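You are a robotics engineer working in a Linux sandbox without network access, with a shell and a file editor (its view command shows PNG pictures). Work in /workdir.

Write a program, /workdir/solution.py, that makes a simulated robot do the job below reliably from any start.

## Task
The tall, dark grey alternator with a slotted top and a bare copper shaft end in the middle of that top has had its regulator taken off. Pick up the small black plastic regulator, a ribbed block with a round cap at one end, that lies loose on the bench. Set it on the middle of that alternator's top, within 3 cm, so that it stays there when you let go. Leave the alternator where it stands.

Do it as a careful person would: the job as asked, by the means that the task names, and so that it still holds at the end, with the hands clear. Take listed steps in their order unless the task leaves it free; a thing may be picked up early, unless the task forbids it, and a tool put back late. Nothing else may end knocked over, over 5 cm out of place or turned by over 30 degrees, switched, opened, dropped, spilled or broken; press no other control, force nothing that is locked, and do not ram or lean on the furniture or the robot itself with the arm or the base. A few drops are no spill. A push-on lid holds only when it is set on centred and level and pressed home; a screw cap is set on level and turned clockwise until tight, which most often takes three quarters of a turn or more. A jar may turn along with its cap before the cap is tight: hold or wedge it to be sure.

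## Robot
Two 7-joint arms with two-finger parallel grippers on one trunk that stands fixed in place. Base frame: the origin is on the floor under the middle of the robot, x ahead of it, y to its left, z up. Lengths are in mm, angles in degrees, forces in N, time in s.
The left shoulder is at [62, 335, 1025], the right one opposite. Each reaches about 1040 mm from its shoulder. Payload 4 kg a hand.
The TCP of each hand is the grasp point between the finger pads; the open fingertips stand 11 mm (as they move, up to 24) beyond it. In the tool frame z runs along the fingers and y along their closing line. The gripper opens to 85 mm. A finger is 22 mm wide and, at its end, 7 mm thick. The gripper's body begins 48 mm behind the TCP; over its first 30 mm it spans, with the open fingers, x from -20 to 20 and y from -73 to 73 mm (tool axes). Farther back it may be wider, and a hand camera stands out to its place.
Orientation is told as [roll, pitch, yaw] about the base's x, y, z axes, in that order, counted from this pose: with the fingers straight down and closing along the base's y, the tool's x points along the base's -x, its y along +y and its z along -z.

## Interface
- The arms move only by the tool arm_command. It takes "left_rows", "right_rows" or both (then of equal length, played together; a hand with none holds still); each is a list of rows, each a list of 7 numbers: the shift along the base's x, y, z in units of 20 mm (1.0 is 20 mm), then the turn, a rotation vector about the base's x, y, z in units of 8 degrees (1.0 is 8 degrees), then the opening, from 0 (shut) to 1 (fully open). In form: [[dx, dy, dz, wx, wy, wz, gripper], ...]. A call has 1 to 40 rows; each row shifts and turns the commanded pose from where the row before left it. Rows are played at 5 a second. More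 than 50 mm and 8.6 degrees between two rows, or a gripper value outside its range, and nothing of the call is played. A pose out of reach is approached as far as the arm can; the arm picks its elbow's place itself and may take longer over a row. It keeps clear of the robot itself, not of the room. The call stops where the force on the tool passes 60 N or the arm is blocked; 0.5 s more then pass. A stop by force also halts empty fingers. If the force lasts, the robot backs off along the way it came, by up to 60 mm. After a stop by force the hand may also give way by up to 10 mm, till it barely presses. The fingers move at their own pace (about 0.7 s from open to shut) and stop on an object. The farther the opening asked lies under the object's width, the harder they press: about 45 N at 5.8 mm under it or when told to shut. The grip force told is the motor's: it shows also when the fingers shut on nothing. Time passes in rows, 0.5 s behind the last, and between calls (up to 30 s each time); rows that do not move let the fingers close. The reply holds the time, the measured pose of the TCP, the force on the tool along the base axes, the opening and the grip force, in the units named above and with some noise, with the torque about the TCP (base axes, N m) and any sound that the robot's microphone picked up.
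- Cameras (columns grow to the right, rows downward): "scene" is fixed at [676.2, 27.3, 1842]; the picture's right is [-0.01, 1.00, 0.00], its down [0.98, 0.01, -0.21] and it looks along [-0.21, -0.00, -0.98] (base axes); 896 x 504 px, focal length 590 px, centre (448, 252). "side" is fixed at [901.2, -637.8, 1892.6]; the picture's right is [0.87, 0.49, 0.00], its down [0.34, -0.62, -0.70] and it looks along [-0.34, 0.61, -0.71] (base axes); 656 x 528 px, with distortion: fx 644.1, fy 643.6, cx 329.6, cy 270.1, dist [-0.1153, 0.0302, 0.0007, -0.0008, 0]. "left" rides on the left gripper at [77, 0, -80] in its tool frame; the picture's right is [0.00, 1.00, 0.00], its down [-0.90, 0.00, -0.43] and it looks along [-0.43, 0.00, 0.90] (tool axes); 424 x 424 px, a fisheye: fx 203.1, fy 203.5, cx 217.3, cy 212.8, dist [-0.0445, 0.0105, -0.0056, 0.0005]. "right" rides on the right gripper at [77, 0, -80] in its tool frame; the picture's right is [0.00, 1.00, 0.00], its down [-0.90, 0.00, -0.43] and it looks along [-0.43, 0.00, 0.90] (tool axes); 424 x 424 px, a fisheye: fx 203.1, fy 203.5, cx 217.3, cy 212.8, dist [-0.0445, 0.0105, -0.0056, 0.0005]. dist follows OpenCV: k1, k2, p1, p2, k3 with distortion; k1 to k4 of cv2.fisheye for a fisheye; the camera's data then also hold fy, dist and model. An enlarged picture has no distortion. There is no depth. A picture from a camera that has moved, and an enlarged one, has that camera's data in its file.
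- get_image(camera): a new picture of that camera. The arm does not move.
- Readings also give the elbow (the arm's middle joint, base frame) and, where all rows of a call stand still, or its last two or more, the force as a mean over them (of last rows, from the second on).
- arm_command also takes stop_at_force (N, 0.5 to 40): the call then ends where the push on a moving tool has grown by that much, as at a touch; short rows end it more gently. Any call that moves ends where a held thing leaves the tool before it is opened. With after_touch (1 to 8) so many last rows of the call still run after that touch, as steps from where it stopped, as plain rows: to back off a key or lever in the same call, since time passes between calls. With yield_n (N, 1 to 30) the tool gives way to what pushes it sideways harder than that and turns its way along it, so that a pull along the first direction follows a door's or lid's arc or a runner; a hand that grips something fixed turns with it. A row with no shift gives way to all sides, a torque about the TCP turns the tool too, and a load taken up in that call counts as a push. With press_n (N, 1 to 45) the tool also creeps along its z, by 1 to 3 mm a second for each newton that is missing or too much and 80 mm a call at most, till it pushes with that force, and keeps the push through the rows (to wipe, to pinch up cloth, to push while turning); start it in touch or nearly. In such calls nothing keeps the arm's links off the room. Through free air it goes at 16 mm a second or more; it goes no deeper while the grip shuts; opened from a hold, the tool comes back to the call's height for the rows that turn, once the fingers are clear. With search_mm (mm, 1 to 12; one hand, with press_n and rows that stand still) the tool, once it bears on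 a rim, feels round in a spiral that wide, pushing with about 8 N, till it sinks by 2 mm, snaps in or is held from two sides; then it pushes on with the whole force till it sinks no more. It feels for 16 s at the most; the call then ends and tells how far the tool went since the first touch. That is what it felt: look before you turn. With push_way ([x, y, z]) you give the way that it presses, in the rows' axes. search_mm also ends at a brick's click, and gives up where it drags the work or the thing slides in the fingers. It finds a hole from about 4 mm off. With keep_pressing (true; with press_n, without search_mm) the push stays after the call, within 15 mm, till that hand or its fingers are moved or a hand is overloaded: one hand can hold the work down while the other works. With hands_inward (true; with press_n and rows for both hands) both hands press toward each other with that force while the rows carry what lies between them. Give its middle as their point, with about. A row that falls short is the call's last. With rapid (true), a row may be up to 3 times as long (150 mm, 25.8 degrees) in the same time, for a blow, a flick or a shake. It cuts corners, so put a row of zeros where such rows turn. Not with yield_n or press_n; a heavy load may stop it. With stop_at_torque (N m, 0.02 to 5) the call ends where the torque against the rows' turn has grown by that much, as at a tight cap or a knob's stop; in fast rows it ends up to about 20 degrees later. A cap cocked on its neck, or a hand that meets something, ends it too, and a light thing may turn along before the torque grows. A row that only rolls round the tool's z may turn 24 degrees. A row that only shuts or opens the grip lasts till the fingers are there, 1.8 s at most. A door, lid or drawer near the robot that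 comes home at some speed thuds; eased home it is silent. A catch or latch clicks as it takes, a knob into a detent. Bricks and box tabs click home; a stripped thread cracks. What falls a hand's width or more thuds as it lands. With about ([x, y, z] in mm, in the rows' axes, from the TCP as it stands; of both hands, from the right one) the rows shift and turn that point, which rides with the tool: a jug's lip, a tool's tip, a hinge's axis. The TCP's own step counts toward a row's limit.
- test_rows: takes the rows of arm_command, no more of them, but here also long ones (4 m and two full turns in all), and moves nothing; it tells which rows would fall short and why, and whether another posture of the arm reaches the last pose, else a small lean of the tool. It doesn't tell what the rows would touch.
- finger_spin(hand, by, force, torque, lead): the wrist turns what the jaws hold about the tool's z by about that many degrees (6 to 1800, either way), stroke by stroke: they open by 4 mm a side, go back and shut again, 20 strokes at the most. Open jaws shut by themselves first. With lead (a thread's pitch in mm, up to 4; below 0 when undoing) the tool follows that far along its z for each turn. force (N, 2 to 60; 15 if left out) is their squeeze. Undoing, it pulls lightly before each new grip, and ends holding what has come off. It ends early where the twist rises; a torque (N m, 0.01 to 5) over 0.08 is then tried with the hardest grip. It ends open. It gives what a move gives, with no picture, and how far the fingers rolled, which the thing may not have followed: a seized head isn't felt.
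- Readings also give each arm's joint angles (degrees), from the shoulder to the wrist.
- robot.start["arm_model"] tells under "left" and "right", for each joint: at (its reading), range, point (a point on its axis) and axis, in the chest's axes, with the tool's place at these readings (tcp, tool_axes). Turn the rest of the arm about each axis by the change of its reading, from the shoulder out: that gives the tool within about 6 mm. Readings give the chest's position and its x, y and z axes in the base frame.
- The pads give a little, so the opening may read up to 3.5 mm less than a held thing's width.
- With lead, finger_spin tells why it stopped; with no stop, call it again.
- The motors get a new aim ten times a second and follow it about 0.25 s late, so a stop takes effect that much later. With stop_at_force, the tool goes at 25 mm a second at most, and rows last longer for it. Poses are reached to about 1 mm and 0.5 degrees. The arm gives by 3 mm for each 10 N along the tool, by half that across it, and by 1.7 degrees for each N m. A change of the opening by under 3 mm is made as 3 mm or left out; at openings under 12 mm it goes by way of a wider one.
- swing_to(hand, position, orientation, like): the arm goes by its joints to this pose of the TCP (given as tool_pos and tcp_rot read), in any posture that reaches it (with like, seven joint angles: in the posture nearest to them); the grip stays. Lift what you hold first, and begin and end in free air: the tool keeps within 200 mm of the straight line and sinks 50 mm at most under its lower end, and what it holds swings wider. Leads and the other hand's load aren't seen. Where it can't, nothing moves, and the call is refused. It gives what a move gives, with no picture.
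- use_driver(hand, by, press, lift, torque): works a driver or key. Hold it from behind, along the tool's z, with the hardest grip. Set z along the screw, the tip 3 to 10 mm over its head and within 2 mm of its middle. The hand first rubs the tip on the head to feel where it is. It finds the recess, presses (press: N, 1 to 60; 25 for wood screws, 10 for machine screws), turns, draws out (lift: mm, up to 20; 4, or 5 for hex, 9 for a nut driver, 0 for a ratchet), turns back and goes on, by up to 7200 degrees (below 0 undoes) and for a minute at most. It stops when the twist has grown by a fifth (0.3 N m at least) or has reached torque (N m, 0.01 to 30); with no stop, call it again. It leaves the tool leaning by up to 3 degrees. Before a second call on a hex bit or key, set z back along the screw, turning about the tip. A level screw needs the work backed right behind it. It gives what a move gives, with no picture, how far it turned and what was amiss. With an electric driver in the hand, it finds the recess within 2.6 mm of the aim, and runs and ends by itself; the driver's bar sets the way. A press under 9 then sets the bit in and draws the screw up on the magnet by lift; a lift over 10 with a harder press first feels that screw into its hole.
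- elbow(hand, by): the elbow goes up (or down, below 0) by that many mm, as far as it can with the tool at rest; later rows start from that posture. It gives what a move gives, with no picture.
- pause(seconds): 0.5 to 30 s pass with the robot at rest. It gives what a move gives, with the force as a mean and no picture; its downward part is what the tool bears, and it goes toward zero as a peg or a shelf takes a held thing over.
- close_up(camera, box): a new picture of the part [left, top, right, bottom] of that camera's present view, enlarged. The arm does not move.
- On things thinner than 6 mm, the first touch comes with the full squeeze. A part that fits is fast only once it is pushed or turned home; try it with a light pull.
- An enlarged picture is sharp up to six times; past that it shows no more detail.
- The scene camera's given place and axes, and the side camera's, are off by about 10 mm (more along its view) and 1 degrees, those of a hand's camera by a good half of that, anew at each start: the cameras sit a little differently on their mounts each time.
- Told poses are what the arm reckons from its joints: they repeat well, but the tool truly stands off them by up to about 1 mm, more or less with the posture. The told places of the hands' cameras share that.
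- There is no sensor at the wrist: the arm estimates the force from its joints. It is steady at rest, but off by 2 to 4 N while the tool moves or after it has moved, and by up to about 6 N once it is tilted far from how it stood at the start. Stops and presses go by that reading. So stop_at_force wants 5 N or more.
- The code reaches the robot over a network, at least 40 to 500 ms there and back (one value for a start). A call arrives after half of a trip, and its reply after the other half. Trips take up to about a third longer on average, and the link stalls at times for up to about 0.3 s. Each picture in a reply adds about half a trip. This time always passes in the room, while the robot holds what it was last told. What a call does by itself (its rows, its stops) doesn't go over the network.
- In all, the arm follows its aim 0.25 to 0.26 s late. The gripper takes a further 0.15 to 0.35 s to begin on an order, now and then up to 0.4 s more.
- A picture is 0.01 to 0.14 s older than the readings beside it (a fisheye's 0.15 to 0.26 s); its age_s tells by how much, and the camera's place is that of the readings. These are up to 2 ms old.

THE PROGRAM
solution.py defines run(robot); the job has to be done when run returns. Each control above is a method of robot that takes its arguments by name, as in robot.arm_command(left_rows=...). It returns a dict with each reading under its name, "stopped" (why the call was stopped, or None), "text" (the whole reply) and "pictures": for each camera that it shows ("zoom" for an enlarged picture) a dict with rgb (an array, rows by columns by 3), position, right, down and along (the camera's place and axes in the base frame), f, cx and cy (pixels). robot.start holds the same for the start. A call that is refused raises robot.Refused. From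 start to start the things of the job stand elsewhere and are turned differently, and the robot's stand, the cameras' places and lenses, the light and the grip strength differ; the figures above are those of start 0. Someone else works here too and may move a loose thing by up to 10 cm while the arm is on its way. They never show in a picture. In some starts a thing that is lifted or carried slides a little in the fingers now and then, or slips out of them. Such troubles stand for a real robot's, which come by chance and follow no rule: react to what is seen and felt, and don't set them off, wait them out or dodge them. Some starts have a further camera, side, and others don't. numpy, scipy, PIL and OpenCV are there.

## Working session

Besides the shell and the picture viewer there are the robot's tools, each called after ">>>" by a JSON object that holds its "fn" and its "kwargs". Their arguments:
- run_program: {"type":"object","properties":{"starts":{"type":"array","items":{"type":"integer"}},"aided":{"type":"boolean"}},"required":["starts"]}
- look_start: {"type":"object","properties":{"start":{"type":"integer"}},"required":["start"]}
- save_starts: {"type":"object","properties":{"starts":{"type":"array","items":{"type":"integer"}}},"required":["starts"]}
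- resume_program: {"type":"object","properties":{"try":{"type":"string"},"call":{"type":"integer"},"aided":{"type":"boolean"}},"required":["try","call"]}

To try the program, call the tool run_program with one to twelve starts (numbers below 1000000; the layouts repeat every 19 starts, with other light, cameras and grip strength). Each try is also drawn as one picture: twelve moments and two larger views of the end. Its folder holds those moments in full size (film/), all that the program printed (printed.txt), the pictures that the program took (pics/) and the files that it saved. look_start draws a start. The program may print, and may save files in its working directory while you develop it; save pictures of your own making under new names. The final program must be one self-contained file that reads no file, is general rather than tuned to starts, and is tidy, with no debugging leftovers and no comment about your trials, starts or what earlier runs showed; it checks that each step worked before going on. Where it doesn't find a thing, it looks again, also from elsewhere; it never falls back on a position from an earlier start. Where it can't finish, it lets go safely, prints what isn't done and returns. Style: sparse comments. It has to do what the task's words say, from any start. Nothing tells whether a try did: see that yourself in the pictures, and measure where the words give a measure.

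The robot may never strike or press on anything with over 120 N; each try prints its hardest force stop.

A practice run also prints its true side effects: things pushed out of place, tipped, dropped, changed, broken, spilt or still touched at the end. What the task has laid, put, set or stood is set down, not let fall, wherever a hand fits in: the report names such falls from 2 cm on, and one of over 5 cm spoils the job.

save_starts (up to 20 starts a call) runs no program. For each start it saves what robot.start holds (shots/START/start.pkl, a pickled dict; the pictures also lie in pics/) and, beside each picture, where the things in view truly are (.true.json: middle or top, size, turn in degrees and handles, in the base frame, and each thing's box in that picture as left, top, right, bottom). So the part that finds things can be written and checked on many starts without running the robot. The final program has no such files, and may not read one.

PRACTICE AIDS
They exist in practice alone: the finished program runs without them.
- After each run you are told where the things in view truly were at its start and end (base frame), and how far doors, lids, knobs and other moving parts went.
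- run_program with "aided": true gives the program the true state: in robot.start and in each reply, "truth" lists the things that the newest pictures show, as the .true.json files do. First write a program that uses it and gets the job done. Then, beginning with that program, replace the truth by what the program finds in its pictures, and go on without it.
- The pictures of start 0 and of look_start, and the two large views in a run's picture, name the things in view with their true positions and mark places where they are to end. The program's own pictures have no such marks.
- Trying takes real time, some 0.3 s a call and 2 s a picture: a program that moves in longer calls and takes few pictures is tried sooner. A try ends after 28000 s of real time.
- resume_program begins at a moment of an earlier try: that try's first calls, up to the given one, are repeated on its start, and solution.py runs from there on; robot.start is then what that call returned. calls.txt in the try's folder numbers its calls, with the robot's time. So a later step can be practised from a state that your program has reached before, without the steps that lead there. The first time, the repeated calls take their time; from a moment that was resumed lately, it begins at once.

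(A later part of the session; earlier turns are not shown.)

```bash
cd /workdir; ls -la . dev runs; cat dev/base.py; cat dev/vis.py
```

```text
.:
total 36
drwxr-xr-x  7 agent agent 4096 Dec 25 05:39 .
drwxr-xr-x 22 root  root  4096 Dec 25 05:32 ..
drwxr-xr-x  2 agent agent 4096 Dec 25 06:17 dev
drwxr-xr-x  2 agent agent 4096 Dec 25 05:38 pics
drwxr-xr-x 27 agent agent 4096 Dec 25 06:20 runs
drwxr-xr-x 22 agent agent 4096 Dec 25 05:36 shots
-rw-r--r--  1 agent agent 6298 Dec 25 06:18 solution.py
drwxr-xr-x  3 agent agent 4096 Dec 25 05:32 start0

dev:
total 118044
drwxr-xr-x 2 agent agent      4096 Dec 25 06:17 .
drwxr-xr-x 7 agent agent      4096 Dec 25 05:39 ..
-rw-r--r-- 1 agent agent      2702 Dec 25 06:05 base.py
-rw-r--r-- 1 agent agent      3473 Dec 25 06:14 cal.py
-rw-r--r-- 1 agent agent      2609 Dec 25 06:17 fu.py
-rw-r--r-- 1 agent agent       961 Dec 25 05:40 g.py
-rw-r--r-- 1 agent agent      2076 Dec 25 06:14 poses0.pkl
-rw-r--r-- 1 agent agent      2076 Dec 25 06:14 poses14.pkl
-rw-r--r-- 1 agent agent      2076 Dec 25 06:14 poses18.pkl
-rw-r--r-- 1 agent agent      2076 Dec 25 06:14 poses8.pkl
-rw-r--r-- 1 agent agent      1477 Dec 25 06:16 st.py
-rw-r--r-- 1 agent agent 120821610 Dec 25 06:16 views14.pkl
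-rw-r--r-- 1 agent agent      5940 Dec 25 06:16 vis.py

runs:
total 108
drwxr-xr-x 27 agent agent 4096 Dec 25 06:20 .
drwxr-xr-x  7 agent agent 4096 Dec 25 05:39 ..
drwxr-xr-x  4 agent agent 4096 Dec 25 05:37 002_start0
drwxr-xr-x  4 agent agent 4096 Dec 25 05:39 003_start0
drwxr-xr-x  4 agent agent 4096 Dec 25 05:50 004_start0
drwxr-xr-x  4 agent agent 4096 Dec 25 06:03 005_start0
drwxr-xr-x  4 agent agent 4096 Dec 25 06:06 006_start0
drwxr-xr-x  4 agent agent 4096 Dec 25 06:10 007_start1
drwxr-xr-x  4 agent agent 4096 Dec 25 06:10 007_start7
drwxr-xr-x  4 agent agent 4096 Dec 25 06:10 007_start8
drwxr-xr-x  4 agent agent 4096 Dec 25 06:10 007_start9
drwxr-xr-x  4 agent agent 4096 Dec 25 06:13 008_start0
drwxr-xr-x  4 agent agent 4096 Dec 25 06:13 008_start14
drwxr-xr-x  4 agent agent 4096 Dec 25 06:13 008_start18
drwxr-xr-x  4 agent agent 4096 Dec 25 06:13 008_start8
drwxr-xr-x  4 agent agent 4096 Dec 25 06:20 009_start20
drwxr-xr-x  4 agent agent 4096 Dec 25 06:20 009_start26
drwxr-xr-x  4 agent agent 4096 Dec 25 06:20 009_start27
drwxr-xr-x  4 agent agent 4096 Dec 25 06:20 009_start28
drwxr-xr-x  4 agent agent 4096 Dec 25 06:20 009_start34
drwxr-xr-x  4 agent agent 4096 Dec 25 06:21 009_start35
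drwxr-xr-x  4 agent agent 4096 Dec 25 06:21 009_start39
drwxr-xr-x  4 agent agent 4096 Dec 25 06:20 009_start45
drwxr-xr-x  4 agent agent 4096 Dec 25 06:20 009_start46
drwxr-xr-x  4 agent agent 4096 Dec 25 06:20 009_start47
drwxr-xr-x  4 agent agent 4096 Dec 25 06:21 009_start53
drwxr-xr-x  4 agent agent 4096 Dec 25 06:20 009_start54
import numpy as np
from scipy.spatial.transform import Rotation as Rot
R0 = np.diag([-1.0, 1.0, -1.0])
def rpy2R(r): return Rot.from_euler('xyz', r, degrees=True).as_matrix() @ R0
def R2rpy(R): return Rot.from_matrix(R @ R0).as_euler('xyz', degrees=True)
class Arm:
    def __init__(s, robot, hand):
        s.robot, s.hand, s.last, s.grip = robot, hand, robot.start, 1.0
    @property
    def p(s): return np.array(s.last[s.hand+'_tool_pos'], float)
    @property
    def R(s): return rpy2R(s.last[s.hand+'_tcp_rot'])
    def rows(s, p, R=None, step=40, turn=8):
        d = np.array(p, float)-s.p
        w = np.zeros(3) if R is None else Rot.from_matrix(R @ s.R.T).as_rotvec(degrees=True)
        n = max(1, int(np.ceil(max(np.linalg.norm(d)/step, np.linalg.norm(w)/turn))))
        return [[*map(float, d/n/20), *map(float, w/n/8), s.grip]]*n
    def play(s, rows, **k):
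        s.last = s.robot.arm_command(**{s.hand+'_rows': rows}, **k)
        return s.last
    def go(s, p, R=None, step=40, turn=8, **k):
        rows = s.rows(p, R, step, turn)
        for i in range(0, len(rows), 40):
            r = s.play(rows[i:i+40], **k)
            if r['stopped']: break
        return r
    def jaws(s, mm, n=4):
        s.grip = mm/85
        return s.play([[0,0,0,0,0,0,s.grip]]*n)
    def show(s, tag=''):
        r = s.last; h = s.hand
        print(tag, r['clock'], r[h+'_tool_pos'], r[h+'_tcp_rot'], 'F', r[h+'_ft_force'], 'M', r[h+'_moment'], 'w', r[h+'_grip_width'], r[h+'_grasp_force'], r[h+'_joint angles'], r['stopped'])
def thing(r, name):
    t = [x for x in r.get('truth', []) if x['name'] == name]
    return t[0] if t else None
def zoom(robot, cam, c, half):
    p = robot.start['pictures'][cam]
    d = np.array(c)-p['position']; z = d@p['along']
    u = p['cx']+p['f']*(d@p['right'])/z; v = p['cy']+p['f']*(d@p['down'])/z
    h = half*p['f']/z
    return robot.close_up(camera=cam, box=[int(u-h), int(v-h), int(u+h), int(v+h)])
CAM = np.array([77., 0, -80]); LOOK = np.array([-0.43, 0, 0.90])
def tool(lean, az, spin=0):
    """lean degrees from vertical, the wrist displaced toward azimuth az; spin 0 has the camera below."""
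    return Rot.from_euler('z', az+180, degrees=True).as_matrix() @ rpy2R([0, -lean, 0]) @ Rot.from_euler('z', spin, degrees=True).as_matrix()
def hzoom(robot, a, c, half):
    import cv2
    R = a.R; pos = a.p+R@CAM
    d = np.array(c)-pos
    v = np.array([d@R[:,1], d@(R@[-0.9,0,-0.43]), d@(R@LOOK)])
    th = np.arctan2(np.hypot(*v[:2]), v[2]); uv = np.array([217.3,212.8])+203*th*v[:2]/max(np.hypot(*v[:2]),1e-6)
    h = half*203/np.linalg.norm(v)
    return robot.close_up(camera=a.hand, box=[int(uv[0]-h), int(uv[1]-h), int(uv[0]+h), int(uv[1]+h)])
import itertools
import cv2, numpy as np
from scipy import ndimage
from scipy.optimize import least_squares
from scipy.spatial.transform import Rotation as Rot

def unit(v):
    return v / np.linalg.norm(v, axis=-1, keepdims=True)

class View:
    def __init__(self, pic):
        self.rgb = pic['rgb']
        self.told_pos = np.array(pic['position'], float)
        self.told_axes = Rot.from_matrix(np.column_stack([pic['right'], pic['down'], pic['along']])).as_matrix()
        self.pos, self.axes = self.told_pos, self.told_axes
        self.f = np.array([pic['f'], pic.get('fy', pic['f'])], float)
        self.c = np.array([pic['cx'], pic['cy']], float)
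        self.model = pic.get('model'); self.dist = np.array(pic.get('dist', [0]*5), float)
        self.grey = cv2.cvtColor(self.rgb, cv2.COLOR_RGB2GRAY).astype('f4')
    def correct(self, m):
        self.pos = self.told_pos + self.told_axes @ m[:3]
        self.axes = self.told_axes @ Rot.from_rotvec(m[3:], degrees=True).as_matrix()
    def pixels(self, d):
        x, y, z = d[..., 0], d[..., 1], d[..., 2]
        if self.model == 'fisheye':
            r = np.hypot(x, y) + 1e-9
            t = np.arctan2(r, z); t2 = t*t; k = self.dist
            s = t*(1+t2*(k[0]+t2*(k[1]+t2*(k[2]+t2*k[3]))))/r
            s = np.where(t < 1.3, s, 1e3/r)
        else:
            s = 1/np.maximum(z, 1e-3)
        return np.stack([x*s, y*s], -1)*self.f + self.c
    def project(self, P):
        return self.pixels((P-self.pos) @ self.axes)
    def rays(self, uv):
        xy = (np.asarray(uv, float)-self.c)/self.f
        if self.model != 'fisheye':
            return unit(np.concatenate([xy, np.ones_like(xy[..., :1])], -1))
        rd = np.linalg.norm(xy, axis=-1, keepdims=True)+1e-9
        t = rd.copy(); k = self.dist
        for _ in range(6):
            t2 = np.minimum(t*t, 1.8)
            t = rd/(1+t2*(k[0]+t2*(k[1]+t2*(k[2]+t2*k[3]))))
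        return np.concatenate([xy/rd*np.sin(t), np.cos(t)], -1)

def tip_reach(width):
    return -33 + np.sqrt(57.5**2 - (width/2 - 5.7)**2)

def prism(outline, x0, x1, step=4.0):
    """Points on the skin of a convex (y, z) outline drawn out along x."""
    outline = np.array(outline, float)
    rim = np.vstack([np.linspace(a, b, int(np.linalg.norm(b-a)/step)+1, endpoint=False)
                     for a, b in zip(outline, np.roll(outline, -1, 0))])
    mid = outline.mean(0)
    face = np.vstack([mid + (rim[::2]-mid)*s for s in (0.25, 0.5, 0.75)])
    xs = np.linspace(x0, x1, int((x1-x0)/step)+2)
    return np.vstack([np.c_[np.full(len(rim), x), rim] for x in xs] + [np.c_[np.full(len(face), x), face] for x in (x0, x1)])

def box(x0, x1, half_y, z0, z1, step):
    return prism([(-half_y, z0), (half_y, z0), (half_y, z1), (-half_y, z1)], x0, x1, step)

def finger_parts(width):
    h, t = width/2, tip_reach(width)
    parts = []
    for side in (1, -1):
        for outline, x in (([(h, t), (h+8, t), (h+9, t-38), (h, t-38)], 11),
                           ([(h, t-34), (h+12, t-32), (h+31, t-46), (h+31, t-56), (h, t-50)], 14),
                           ([(h+31, t-48), (69, -72), (69, -92), (10, -84), (h, t-46)], 20)):
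            parts.append(prism(outline, -x, x)*[1, side, 1])
    return parts + [box(-20, 20, 38, -105, -47, 6), box(-38, 38, 30, -130, -98, 6)]

def clear_mask(view, width):
    h, w = view.grey.shape
    yy, xx = np.mgrid[:h, :w]
    mask = np.ones((h, w), 'u1')
    if view.model == 'fisheye':
        mask[np.hypot(xx-w/2, yy-h/2) > w/2-8] = 0
    for part in finger_parts(width):
        d = (part - CAMERA_AT) @ CAMERA_AXES - view.mount[:3]
        d = d @ Rot.from_rotvec(view.mount[3:], degrees=True).as_matrix()
        d = d[d[:, 2] > 0.3*np.linalg.norm(d, axis=1)]
        if len(d) > 2:
            cv2.fillConvexPoly(mask, cv2.convexHull(view.pixels(d).astype('i4')), 0)
    return cv2.erode(mask, np.ones((7, 7), 'u1'))
CAMERA_AT = np.array([77.0, 0, -80])
CAMERA_AXES = Rot.from_matrix(np.array([[0, 1, 0], [-0.9, 0, -0.43], [-0.43, 0, 0.9]]).T).as_matrix()

def blur(a, n=7):
    return cv2.blur(a, (n, n))

def depth_map(ref, others, heights):
    h, w = ref.grey.shape
    vv, uu = np.mgrid[1.5:h:4, 1.5:w:4]
    coarse = (ref.rays(np.dstack([uu, vv])) @ ref.axes.T).astype('f4')
    coarse /= -np.minimum(coarse[..., 2:], -0.15)
    a = ref.tex
    ma = blur(a); va = blur(a*a)-ma*ma + NOISE
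    scores = []
    for z in heights:
        P = ref.pos + coarse*(ref.pos[2]-z)
        ncc = []
        for o in others:
            uv = cv2.resize(o.project(P).astype('f4'), (w, h))
            b = cv2.remap(o.tex, uv, None, cv2.INTER_LINEAR)
            seen = cv2.remap(o.mask, uv, None, cv2.INTER_NEAREST)
            mb = blur(b)
            ncc.append(blur((blur(a*b)-ma*mb)/np.sqrt(va*(np.abs(blur(b*b)-mb*mb)+NOISE))*seen, 3))
        top = [np.zeros((h, w), 'f4')]*3
        for n in ncc:
            for k in range(3):
                top[k], n = np.maximum(top[k], n), np.minimum(top[k], n)
        scores.append(sum(top)/3)
    scores = np.array(scores)
    k = np.clip(scores.argmax(0), 1, len(heights)-2)
    lo, mid, hi = (np.take_along_axis(scores, (k+d)[None], 0)[0] for d in (-1, 0, 1))
    z = heights[k] + (heights[1]-heights[0])*np.clip((hi-lo)/(2*np.maximum(2*mid-hi-lo, 1e-4)), -.5, .5)
    vv, uu = np.mgrid[:h, :w]
    rays = ref.rays(np.dstack([uu, vv])) @ ref.axes.T
    good = (mid > 0.5) & (ref.mask > 0) & (rays[..., 2] < -0.3)
    return np.where(good, (z-ref.pos[2])/np.minimum(rays[..., 2], -0.15), np.nan).astype('f4'), rays.astype('f4')
NOISE = 0.02**2
def texture(view):
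    g = np.log(cv2.GaussianBlur(view.grey, (0, 0), 0.7)+25)
    return g - cv2.GaussianBlur(g, (0, 0), 4)
def lookup(img, uv, outside=np.nan):
    h, w = img.shape[:2]
    u, v = np.round(uv[..., 0]).astype(int), np.round(uv[..., 1]).astype(int)
    ok = (u >= 0) & (u < w) & (v >= 0) & (v < h)
    return np.where(ok, img[np.clip(v, 0, h-1), np.clip(u, 0, w-1)], outside)
```

```bash
cd /workdir; cat dev/cal.py; cat dev/st.py; cat dev/fu.py; cat solution.py | tail -150
```

```text
import sys,pickle,time; sys.path.insert(0,'dev')
from vis import *
def self_mask(views):
    h,w=views[0].grey.shape
    g=np.stack([cv2.GaussianBlur(v.grey,(0,0),1.0) for v in views])
    return g
def features(v, mask):
    big=cv2.resize((255*(v.grey/255)**0.7).astype('u1'),None,fx=2,fy=2,interpolation=cv2.INTER_CUBIC)
    kp,de=cv2.SIFT_create(3000,contrastThreshold=0.015,enable_precise_upscale=True).detectAndCompute(big,cv2.resize(mask,None,fx=2,fy=2))
    uv=(np.array([k.pt for k in kp])+0.5)/2-0.5
    de=np.sqrt(de/de.sum(1,keepdims=True))
    return v.rays(uv),de
def calibrate(views,mask,off=0):
    F=[features(v,mask) for v in views]
    I,J,A,B=[],[],[],[]
    for i,j in itertools.combinations(range(len(views)),2):
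        a=F[i][0]@views[i].told_axes.T; b=F[j][0]@views[j].told_axes.T
        t=unit(views[j].told_pos-views[i].told_pos)
        sim=F[i][1]@F[j][1].T
        best=sim.argmax(1); rows=np.arange(len(a))
        top=sim[rows,best]; mutual=sim.argmax(0)[best]==rows
        sim[rows,best]=-1; second=sim.max(1)
        n=np.cross(t,a); e=np.abs((unit(n)*b[best]).sum(1))
        ok=mutual&((1-top)<0.6*(1-second))&(e<0.06)&((a*b[best]).sum(1)<0.998)
        I+=[i]*ok.sum();J+=[j]*ok.sum();A.append(F[i][0][ok]);B.append(F[j][0][best[ok]])
    I,J,A,B=np.array(I),np.array(J),np.vstack(A),np.vstack(B)
    N=len(views)
    P=np.array([v.told_pos for v in views]);X=np.array([v.told_axes for v in views])
    def poses(x):
        m=x[:6]+x[6:].reshape(-1,6) if len(x)>6 else np.tile(x,(N,1))
        return P+np.einsum('nij,nj->ni',X,m[:,:3]),X@Rot.from_rotvec(m[:,3:],degrees=True).as_matrix()
    def epi(x):
        p,R=poses(x)
        a=np.einsum('nij,nj->ni',R[I],A);b=np.einsum('nij,nj->ni',R[J],B);t=unit(p[J]-p[I])
        na,nb=np.cross(t,a),np.cross(t,b)
        return 203*(na*b).sum(1)/np.sqrt((na**2).sum(1)+(nb**2).sum(1))
    x=np.zeros(6)
    for s in (2,0.5):
        x=least_squares(lambda x:np.r_[epi(x),x[:3]/20,x[3:]/2],x,loss='cauchy',f_scale=s).x
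    e=epi(x); ok=np.abs(e)<1.0
    print(len(e),ok.sum(),'mount',np.round(x,2),'mad',np.median(np.abs(e)))
    I,J,A,B=I[ok],J[ok],A[ok],B[ok]
    y=np.r_[x,np.zeros(6*N)]
    w=np.tile([1/.4]*3+[1/.06]*3,N)
    def res(y):
        e=epi(y)/0.3
        return np.r_[np.sign(e)*np.sqrt(np.log1p(e*e)),y[6:]*w,y[:3]/6,y[3:6]/.7]
    y=least_squares(res,y).x
    print('  mount',np.round(y[:6],2),'mad',np.median(np.abs(epi(y))),'pose sd',np.round(y[6:].reshape(-1,6).std(0),2))
    for v,d in zip(views,y[6:].reshape(-1,6)): v.correct(y[:6]+d)
    p,R=poses(y)
    a=np.einsum('nij,nj->ni',R[I],A);b=np.einsum('nij,nj->ni',R[J],B);t=p[J]-p[I]
    n=np.cross(a,b); s=(np.cross(t,b)*n).sum(1)/(n*n).sum(1)
    pts=p[I]+a*s[:,None]
    z=pts[(np.linalg.norm(n,axis=1)>0.25)&(np.abs(pts[:,2]-880)<6),2]
    h,ed=np.histogram(z,np.arange(874,886,1.)); print('  bench',h)
    return y[:6]
if __name__=='__main__':
  for s in (0,8,14,18):
    o=pickle.load(open(f'runs/008_start{s}/survey.pkl','rb'))['views']
    views=[View(v['raw']) for v in o]
    h,w=views[0].grey.shape
    yy,xx=np.mgrid[:h,:w]
    mask=((np.hypot(xx-212,yy-212)<205)&((yy<250)|((yy<340)&(abs(xx-217)<45)))).astype('u1')*255
    t=time.time(); calibrate(views,mask); print(time.time()-t)
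    pickle.dump([(v.pos,v.axes) for v in views],open(f'dev/poses{s}.pkl','wb'))
    if s==0: cv2.imwrite('pics/a.png',np.hstack([np.max([v.grey for v in views],0),np.std([v.grey for v in views],0)*4,views[8].grey]))
import sys,pickle,time; sys.path.insert(0,'dev')
from vis import *
s=int(sys.argv[1])
o=pickle.load(open(f'runs/008_start{s}/survey.pkl','rb'))['views']
views=[View(v['raw']) for v in o]
for v,(p,X) in zip(views,pickle.load(open(f'dev/poses{s}.pkl','rb'))):
    v.pos,v.axes=p,X
    v.mount=np.r_[v.told_axes.T@(p-v.told_pos),Rot.from_matrix(v.told_axes.T@X).as_rotvec(degrees=True)]
    v.mask=clear_mask(v,85); v.tex=texture(v)
t=time.time()
H=np.arange(868,1160,4.)
for v in views:
    others=sorted([o for o in views if o is not v],key=lambda o:np.linalg.norm(o.pos-v.pos))[:6]
    v.depth,v.dirs=depth_map(v,others,H)
print(time.time()-t)
for v in views:
    P=v.pos+v.dirs*np.nan_to_num(v.depth)[...,None]
    n=sum(np.abs(lookup(o.depth,o.project(P))-np.linalg.norm(P-o.pos,axis=-1))<5 for o in views if o is not v)
    v.sure=np.where((n>=3)&np.isfinite(v.depth),v.depth,np.nan); v.P=P
pickle.dump(views,open(f'dev/views{s}.pkl','wb'))
def col(z): 
    c=cv2.applyColorMap(np.clip(np.nan_to_num(z-870)/270*255,0,255).astype('u1'),cv2.COLORMAP_TURBO); c[np.isnan(z)]=0; return c
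ids=(1,4,9,11)
rows=[np.hstack([(views[i].rgb[...,::-1]*(0.5+0.5*views[i].mask[...,None])+(1-views[i].mask[...,None])*np.array([0,60,0])).astype('u1') for i in ids]),
np.hstack([col(np.where(np.isnan(views[i].depth),np.nan,views[i].P[...,2])) for i in ids]),np.hstack([col(np.where(np.isnan(views[i].sure),np.nan,views[i].P[...,2])) for i in ids])]
cv2.imwrite('pics/a.png',np.vstack(rows))
import sys,pickle,time; sys.path.insert(0,'dev')
from vis import *
s=int(sys.argv[1])
views=pickle.load(open(f'dev/views{s}.pkl','rb'))
tr={t['name']:t for v in pickle.load(open(f'runs/008_start{s}/survey.pkl','rb'))['views'] for t in v['truth']}
alt=np.array(tr['dirty alternator']['centre'])
z=np.concatenate([v.P[...,2][np.isfinite(v.sure)] for v in views])
h,e=np.histogram(z,np.arange(868,900,1.));print(h)
bench=880.5
pts=[]
for v in views:
    g=cv2.GaussianBlur(v.grey,(0,0),0.7)
    level=np.percentile(g[(v.mask>0)&(v.dirs[...,2]<-0.7)],85)
    lg=np.log(g+25)
    edge=np.hypot(cv2.Sobel(lg,-1,1,0),cv2.Sobel(lg,-1,0,1))/8
    v.plain=(g>0.55*level)&(edge<0.06)&(v.mask>0)&(v.dirs[...,2]<-0.3)
    v.far=np.where(v.plain,(bench-v.pos[2])/np.minimum(v.dirs[...,2],-.3),v.sure).astype('f4')
    pts.append(v.P[np.isfinite(v.sure)&~v.plain])
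pts=np.vstack(pts);print(len(pts))
t=time.time()
VOX=4.;lo=np.array([400,-350,bench+5]);shape=np.array([170,215,70])
idx=np.floor((pts-lo)/VOX).astype(int);idx=idx[((idx>=0)&(idx<shape)).all(1)]
hits=np.zeros(shape,'i4');np.add.at(hits,tuple(idx.T),1)
near=ndimage.uniform_filter(hits.astype('f4'),3)*27
solid=(hits>0)&(near>=10)
cand=np.maximum.accumulate(ndimage.binary_closing(solid,np.ones((7,7,1)))[:,:,::-1]|solid[:,:,::-1],2)[:,:,::-1]
I=np.argwhere(cand);P=lo+(I+.5)*VOX
free=sum((lookup(v.far,v.project(P))>np.linalg.norm(P-v.pos,axis=1)+10).astype(int) for v in views)
occ=np.zeros(shape,bool)
occ[tuple(I.T)]=free<np.where(solid[tuple(I.T)],2+np.minimum(hits[tuple(I.T)],3),2)
lab,n=ndimage.label(occ,np.ones((3,3,3)));sz=np.bincount(lab.ravel());occ&=sz[lab]>=12
print(time.time()-t)
def col(z): 
    c=cv2.applyColorMap(np.clip(z/70*255,0,255).astype('u1'),cv2.COLORMAP_TURBO); c[z<=0]=0; return c
S=4
def show(m,marks):
    im=cv2.resize(col(m),None,fx=S,fy=S,interpolation=0)
    for a,b,r in marks: cv2.circle(im,(int(b/VOX*S),int(a/VOX*S)),int(r/VOX*S),(255,255,255),1)
    return im
zz=np.arange(1,71)
c=lambda n:np.array(tr[n]['centre'])-lo
mk=[(*c('dirty alternator')[:2],68),(*c('wrench socket')[:2],12),(*c('spare regulator')[:2],5)]
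top=show((occ*zz).max(2),mk); low=show((occ*zz)[:,:,:25].max(2),mk)
sl=[]
for y in (60,120,160,190,221):
    j=int((alt[1]+y-lo[1])/VOX); m=(occ[:,j-1:j+2].any(1)*zz).T[::-1]
    xr=alt[0]+112+(221-y)*0.268-lo[0]
    sl.append(show(m,[(280-(1070-lo[2]),xr,12),(280-(1070-lo[2]),xr,32)]))
W=top.shape[1]*2
pad=lambda im:np.pad(im,((0,0),(0,W-im.shape[1]),(0,0)))
sl=[x[:,100:100+W//3] for x in sl]
cv2.imwrite('pics/a.png',np.vstack([np.hstack([top,low]),pad(np.hstack(sl[:3])),pad(np.hstack(sl[3:]))]))
import numpy as np
from scipy.spatial.transform import Rotation as Rot
R0 = np.diag([-1.0, 1.0, -1.0])
def rpy2R(r): return Rot.from_euler('xyz', r, degrees=True).as_matrix() @ R0
def R2rpy(R): return Rot.from_matrix(R @ R0).as_euler('xyz', degrees=True)
class Arm:
    def __init__(s, robot, hand):
        s.robot, s.hand, s.last, s.grip = robot, hand, robot.start, 1.0
    @property
    def p(s): return np.array(s.last[s.hand+'_tool_pos'], float)
    @property
    def R(s): return rpy2R(s.last[s.hand+'_tcp_rot'])
    def rows(s, p, R=None, step=40, turn=8):
        d = np.array(p, float)-s.p
        w = np.zeros(3) if R is None else Rot.from_matrix(R @ s.R.T).as_rotvec(degrees=True)
        n = max(1, int(np.ceil(max(np.linalg.norm(d)/step, np.linalg.norm(w)/turn))))
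        return [[*map(float, d/n/20), *map(float, w/n/8), s.grip]]*n
    def play(s, rows, **k):
        s.last = s.robot.arm_command(**{s.hand+'_rows': rows}, **k)
        return s.last
    def go(s, p, R=None, step=40, turn=8, **k):
        rows = s.rows(p, R, step, turn)
        for i in range(0, len(rows), 40):
            r = s.play(rows[i:i+40], **k)
            if r['stopped']: break
        return r
    def jaws(s, mm, n=4):
        s.grip = mm/85
        return s.play([[0,0,0,0,0,0,s.grip]]*n)
    def show(s, tag=''):
        r = s.last; h = s.hand
        print(tag, r['clock'], r[h+'_tool_pos'], r[h+'_tcp_rot'], 'F', r[h+'_ft_force'], 'M', r[h+'_moment'], 'w', r[h+'_grip_width'], r[h+'_grasp_force'], r[h+'_joint angles'], r['stopped'])
def thing(r, name):
    t = [x for x in r.get('truth', []) if x['name'] == name]
    return t[0] if t else None
def zoom(robot, cam, c, half):
    p = robot.start['pictures'][cam]
    d = np.array(c)-p['position']; z = d@p['along']
    u = p['cx']+p['f']*(d@p['right'])/z; v = p['cy']+p['f']*(d@p['down'])/z
    h = half*p['f']/z
    return robot.close_up(camera=cam, box=[int(u-h), int(v-h), int(u+h), int(v+h)])
CAM = np.array([77., 0, -80]); LOOK = np.array([-0.43, 0, 0.90])
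def tool(lean, az, spin=0):
    """lean degrees from vertical, the wrist displaced toward azimuth az; spin 0 has the camera below."""
    return Rot.from_euler('z', az+180, degrees=True).as_matrix() @ rpy2R([0, -lean, 0]) @ Rot.from_euler('z', spin, degrees=True).as_matrix()
def hzoom(robot, a, c, half):
    import cv2
    R = a.R; pos = a.p+R@CAM
    d = np.array(c)-pos
    v = np.array([d@R[:,1], d@(R@[-0.9,0,-0.43]), d@(R@LOOK)])
    th = np.arctan2(np.hypot(*v[:2]), v[2]); uv = np.array([217.3,212.8])+203*th*v[:2]/max(np.hypot(*v[:2]),1e-6)
    h = half*203/np.linalg.norm(v)
    return robot.close_up(camera=a.hand, box=[int(uv[0]-h), int(uv[1]-h), int(uv[0]+h), int(uv[1]+h)])
def run(robot):
    import pickle
    a = Arm(robot, 'left')
    log = open('log.txt','w'); pics=[]
    rng = np.random.default_rng(int(abs(robot.start['pictures']['scene']['position']).sum()*10))
    def reg(tag):
        t = thing(a.last, 'spare regulator')
        if t: print(tag, a.last['clock'], t['centre'], t['yaw'], t['tilt'], 'in', np.round(a.R.T@(np.array(t['centre'])-a.p)).astype(int), 'w', a.last['left_grip_width'], a.last['left_grasp_force'], a.last['left_ft_force'][2], a.last['stopped'] and a.last['stopped'][:90], [l for l in a.last['text'].split('\n') if 'sound' in l or 'hear' in l], file=log, flush=True)
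        return t
    def snap(tag):
        a.play([[0,0,0,0,0,0,a.grip]]*2)
        r = robot.get_image(camera='left'); z = hzoom(robot, a, a.p+a.R[:,2]*15, 62)
        pics.append(dict(tag=tag, raw=r['pictures']['left'], zoom=z['pictures']['zoom'], p=a.p, R=a.R, w=a.last['left_grip_width'], truth=z['truth']))
    def slow(p, R, tag):
        rows = a.rows(p, R, step=20)
        for i in range(0, len(rows), 3):
            r = a.play(rows[i:i+3]); reg(tag)
            if r['stopped']: return False
        return True
    alt = np.array(thing(robot.start, 'dirty alternator')['centre'])
    t = reg('start')
    a.jaws(62, 1)
    kind = rng.choice(['hex','cap']); spin = rng.choice([0,-180])
    if spin: a.go([480,170,1200], tool(20,180,-90))
    for k in range(4):
        yaw = np.radians(t['yaw']); ey = np.array([-np.sin(yaw), np.cos(yaw), 0])
        back = ey if ey[0] < 0 else -ey
        az = np.degrees(np.arctan2(back[1], back[0])); lean = 35 if spin else 28
        if spin and t['centre'][0]-alt[0] > 60: lean = 58
        R = tool(lean, az, spin); L = np.radians(lean)
        g = np.array(t['centre'])+(-9 if kind=='hex' else 29)*ey; g[2] = 880+4+11*np.sin(L)+23*np.cos(L); g += back*(23*np.sin(L)-11*np.cos(L)-(0 if kind=='hex' else 3))
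        if k == 0: a.go(g-R[:,2]*250, R); reg('far')
        a.go(g-R[:,2]*50+[0,0,10], R); snap('pre'); t2 = reg('pre')
        if np.linalg.norm(np.subtract(t2['centre'], t['centre'])) < 2: break
        a.go(a.p-R[:,2]*60, R); t = reg('again')
    a.go(g, R, step=10); reg('at')
    a.jaws(0, 6); reg('shut '+kind+str(spin))
    ok = slow(g+[0,0,25], R, 'lift'); 
    if ok: snap('lift')
    ok = ok and slow(np.array([alt[0]-20, g[1], 940]), R, 'back') and slow(np.array([alt[0]-20, g[1], 1090]), R, 'up')
    t = reg('lift2')
    if ok and a.last['left_grip_width'] > 10:
        off = R.T@(np.array(t['centre'])-a.p)
        R2 = tool(min(lean,35), 165., spin) if lean<40 else tool(lean,165.,spin)
        ang = rng.uniform(0, 2*np.pi); d = rng.choice([5,7,9])*np.array([np.cos(ang), np.sin(ang)])
        goal = np.array([alt[0]+d[0], alt[1]+d[1], 1037])
        ok = slow(goal+[0,0,35]-R2@off, R2, 'over')
        if ok: snap('over')
        t = reg('over')
        if ok and a.last['left_grip_width'] > 10:
            off = a.R.T@(np.array(t['centre'])-a.p)
            a.go(goal+[0,0,8]-R2@off, R2, step=10); reg('near')
            a.go(goal+[0,0,-15]-R2@off, R2, step=2, stop_at_force=5); t0 = reg('touch')
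            a.jaws(62, 6); reg('open')
            a.go(a.p-R2[:,2]*60+[0,0,20], R2, step=10); reg('back'); snap('end')
            t = reg('end')
            print('RESULT', kind, spin, 'set', np.subtract(t0['centre'], [alt[0], alt[1], 0]).tolist(), t0['yaw'], t0['tilt'], 'end', np.subtract(t['centre'], [alt[0], alt[1], 0]).tolist(), t['yaw'], t['tilt'], file=log)
    a.play([[0,0,0,0,0,0,a.grip]]*5); reg('last'); snap('last'); log.close()
    pickle.dump(pics, open('pics.pkl','wb'))
```

View /workdir/start0/pics/000_scene.png

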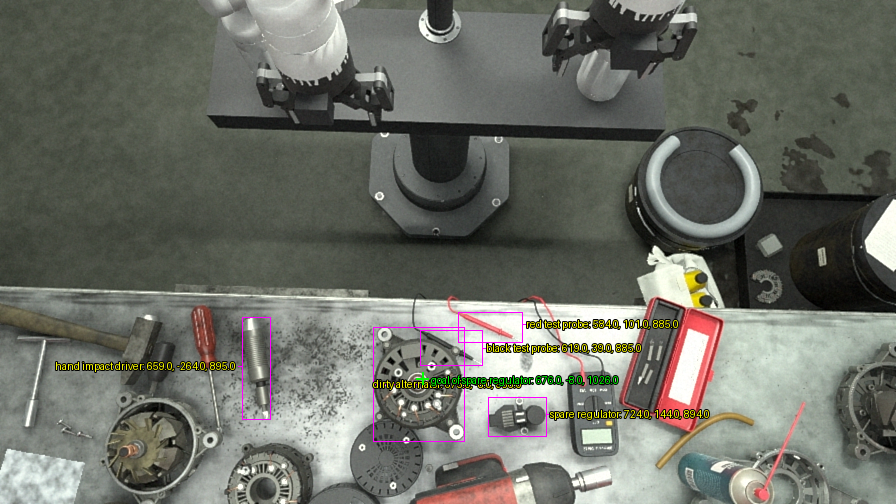

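```bash
cd /workdir; cat runs/009_start20/log.txt | tail -12; echo; cat runs/009_start54/log.txt | tail -9; echo; tail -12 runs/009_start27/log.txt; python3 -c "
import pickle,cv2,numpy as np
o=pickle.load(open('runs/008_start0/survey.pkl','rb'))['views']
ims=[v['raw']['rgb'][...,::-1] for v in o]
cv2.imwrite('pics/a.png',np.vstack([np.hstack(ims[i:i+4]) for i in (0,4,8)]))
ims=[cv2.resize(v['zoom']['rgb'][...,::-1],(424,424)) for v in o]
cv2.imwrite('pics/b.png',np.vstack([np.hstack(ims[i:i+4]) for i in (0,4,8)]))
"
```

```text
lift2 21.2 [668.0, 91.0, 1074.0] -86.0 0 in [ 2  0 20] w 41.6 42.0 -0.2 None []
over 22.4 [673.0, 30.0, 1073.0] -93.0 1 in [ 2 -1 20] w 41.6 41.2 0.8 None []
over 23.6 [679.0, -31.0, 1072.0] -102.0 1 in [ 3 -1 20] w 41.6 41.9 -0.3 None []
over 24.5 [680.0, -51.0, 1072.0] -105.0 1 in [ 2 -1 20] w 41.6 41.6 -0.7 None []
over 25.5 [679.0, -52.0, 1072.0] -105.0 1 in [ 2  0 20] w 41.6 41.4 -0.5 None []
near 27.0 [679.0, -51.0, 1046.0] -105.0 1 in [ 2 -1 20] w 41.6 41.6 1.4 None []
touch 28.3 [679.0, -52.0, 1045.0] -105.0 2 in [ 2  0 20] w 41.6 42.4 1.7 stopped in row 4 (left hand): the force on the tool changed by as much as was asked; the c []
open 30.7 [654.0, -43.0, 1030.0] -116.0 33 in [-28  -3  17] w 61.9 0.1 0.1 None []
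back 32.9 [654.0, -43.0, 1030.0] -116.0 33 in [-39  -3  95] w 61.9 0.0 1.1 None []
end 33.9 [654.0, -43.0, 1030.0] -116.0 33 in [-39  -3  94] w 61.9 0.0 1.4 None []
RESULT hex -180 set [4.0, 6.0, 1045.0] -105.0 2 end [-21.0, 15.0, 1030.0] -116.0 33
last 35.8 [654.0, -43.0, 1030.0] -116.0 33 in [-39  -3  94] w 61.9 0.1 1.5 None []

over 22.6 [684.0, -57.0, 1071.0] -110.0 3 in [35  2  0] w 28.9 32.5 -2.0 None []
over 23.6 [684.0, -58.0, 1071.0] -110.0 3 in [35  2  0] w 28.9 32.5 -1.2 None []
near 24.9 [684.0, -58.0, 1046.0] -110.0 2 in [35  2 -1] w 28.9 32.9 -0.9 None []
touch 26.4 [684.0, -58.0, 1045.0] -110.0 2 in [35  2  0] w 28.9 32.5 0.4 stopped in row 4 (left hand): the force on the tool changed by as much as was asked; the c []
open 28.7 [692.0, -64.0, 1035.0] -103.0 10 in [32 -2 13] w 61.6 0.0 -0.1 None []
back 30.9 [692.0, -64.0, 1035.0] -103.0 10 in [41 -2 91] w 61.6 0.1 -1.7 None []
end 31.9 [692.0, -64.0, 1035.0] -103.0 10 in [41 -2 91] w 61.6 0.0 -1.3 None []
RESULT cap 0 set [9.0, 0.0, 1045.0] -110.0 2 end [17.0, -6.0, 1035.0] -103.0 10
last 33.7 [692.0, -64.0, 1035.0] -103.0 10 in [41 -2 91] w 61.6 0.0 -1.3 None []

over 24.1 [618.0, 20.0, 1073.0] -92.0 0 in [ 1  1 20] w 41.6 26.3 -0.4 None []
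over 25.4 [620.0, -36.0, 1073.0] -98.0 0 in [ 2  0 20] w 41.6 26.0 0.2 None []
over 26.8 [621.0, -91.0, 1072.0] -104.0 0 in [ 1  0 20] w 41.6 26.6 -0.7 None []
over 27.9 [621.0, -110.0, 1072.0] -106.0 0 in [ 2  0 19] w 41.6 26.7 -0.8 None []
over 29.0 [621.0, -110.0, 1072.0] -106.0 0 in [ 2  0 19] w 41.6 26.6 -1.0 None []
near 30.4 [621.0, -110.0, 1072.0] -106.0 0 in [ 2  0 19] w 41.6 26.8 -1.0 None []
touch 37.0 [621.0, -110.0, 1066.0] -106.0 1 in [ 1  0 20] w 41.6 26.3 0.0 None []
open 39.5 [598.0, -100.0, 1026.0] -108.0 11 in [-42  -3  38] w 62.4 0.1 0.8 None []
back 40.4 [598.0, -100.0, 1026.0] -108.0 11 in [-42  -3  38] w 62.4 0.0 0.7 None []
end 41.5 [598.0, -100.0, 1026.0] -108.0 11 in [-42  -3  38] w 62.4 0.0 0.7 None []
RESULT hex -180 set [-4.0, -2.0, 1066.0] -106.0 1 end [-27.0, 8.0, 1026.0] -108.0 11
last 43.7 [598.0, -100.0, 1026.0] -108.0 11 in [-42  -3  38] w 62.4 0.1 0.8 None []
```

```bash
cd /workdir; ls runs/009_start27 runs/009_start27/film; tail -14 runs/009_start27/calls.txt | cut -c1-420; echo; tail -14 runs/009_start20/calls.txt | cut -c1-420
```

```text
runs/009_start27:
calls.txt
film
film.png
log.txt
pics
pics.pkl
printed.txt
solution.py

runs/009_start27/film:
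00_0s.png
01_7s.png
02_7s.png
03_13s.png
04_18s.png
05_23s.png
06_23s.png
07_28s.png
08_37s.png
09_44s.png
10_44s.png
11_45s.png
22 29.0 s arm_command
23 29.1 s get_image
24 29.4 s close_up
25 30.4 s arm_command
26 37.0 s arm_command
27 39.5 s arm_command
28 40.4 s arm_command
29 41.5 s arm_command
30 41.6 s get_image
31 41.9 s close_up
32 43.7 s arm_command
33 44.8 s arm_command
34 45.0 s get_image
35 45.3 s close_up

21 25.5 s arm_command
22 25.6 s get_image
23 25.7 s close_up
24 27.0 s arm_command
25 28.3 s arm_command
26 30.7 s arm_command
27 32.9 s arm_command
28 33.9 s arm_command
29 34.0 s get_image
30 34.1 s close_up
31 35.8 s arm_command
32 36.8 s arm_command
33 36.9 s get_image
34 37.0 s close_up
```

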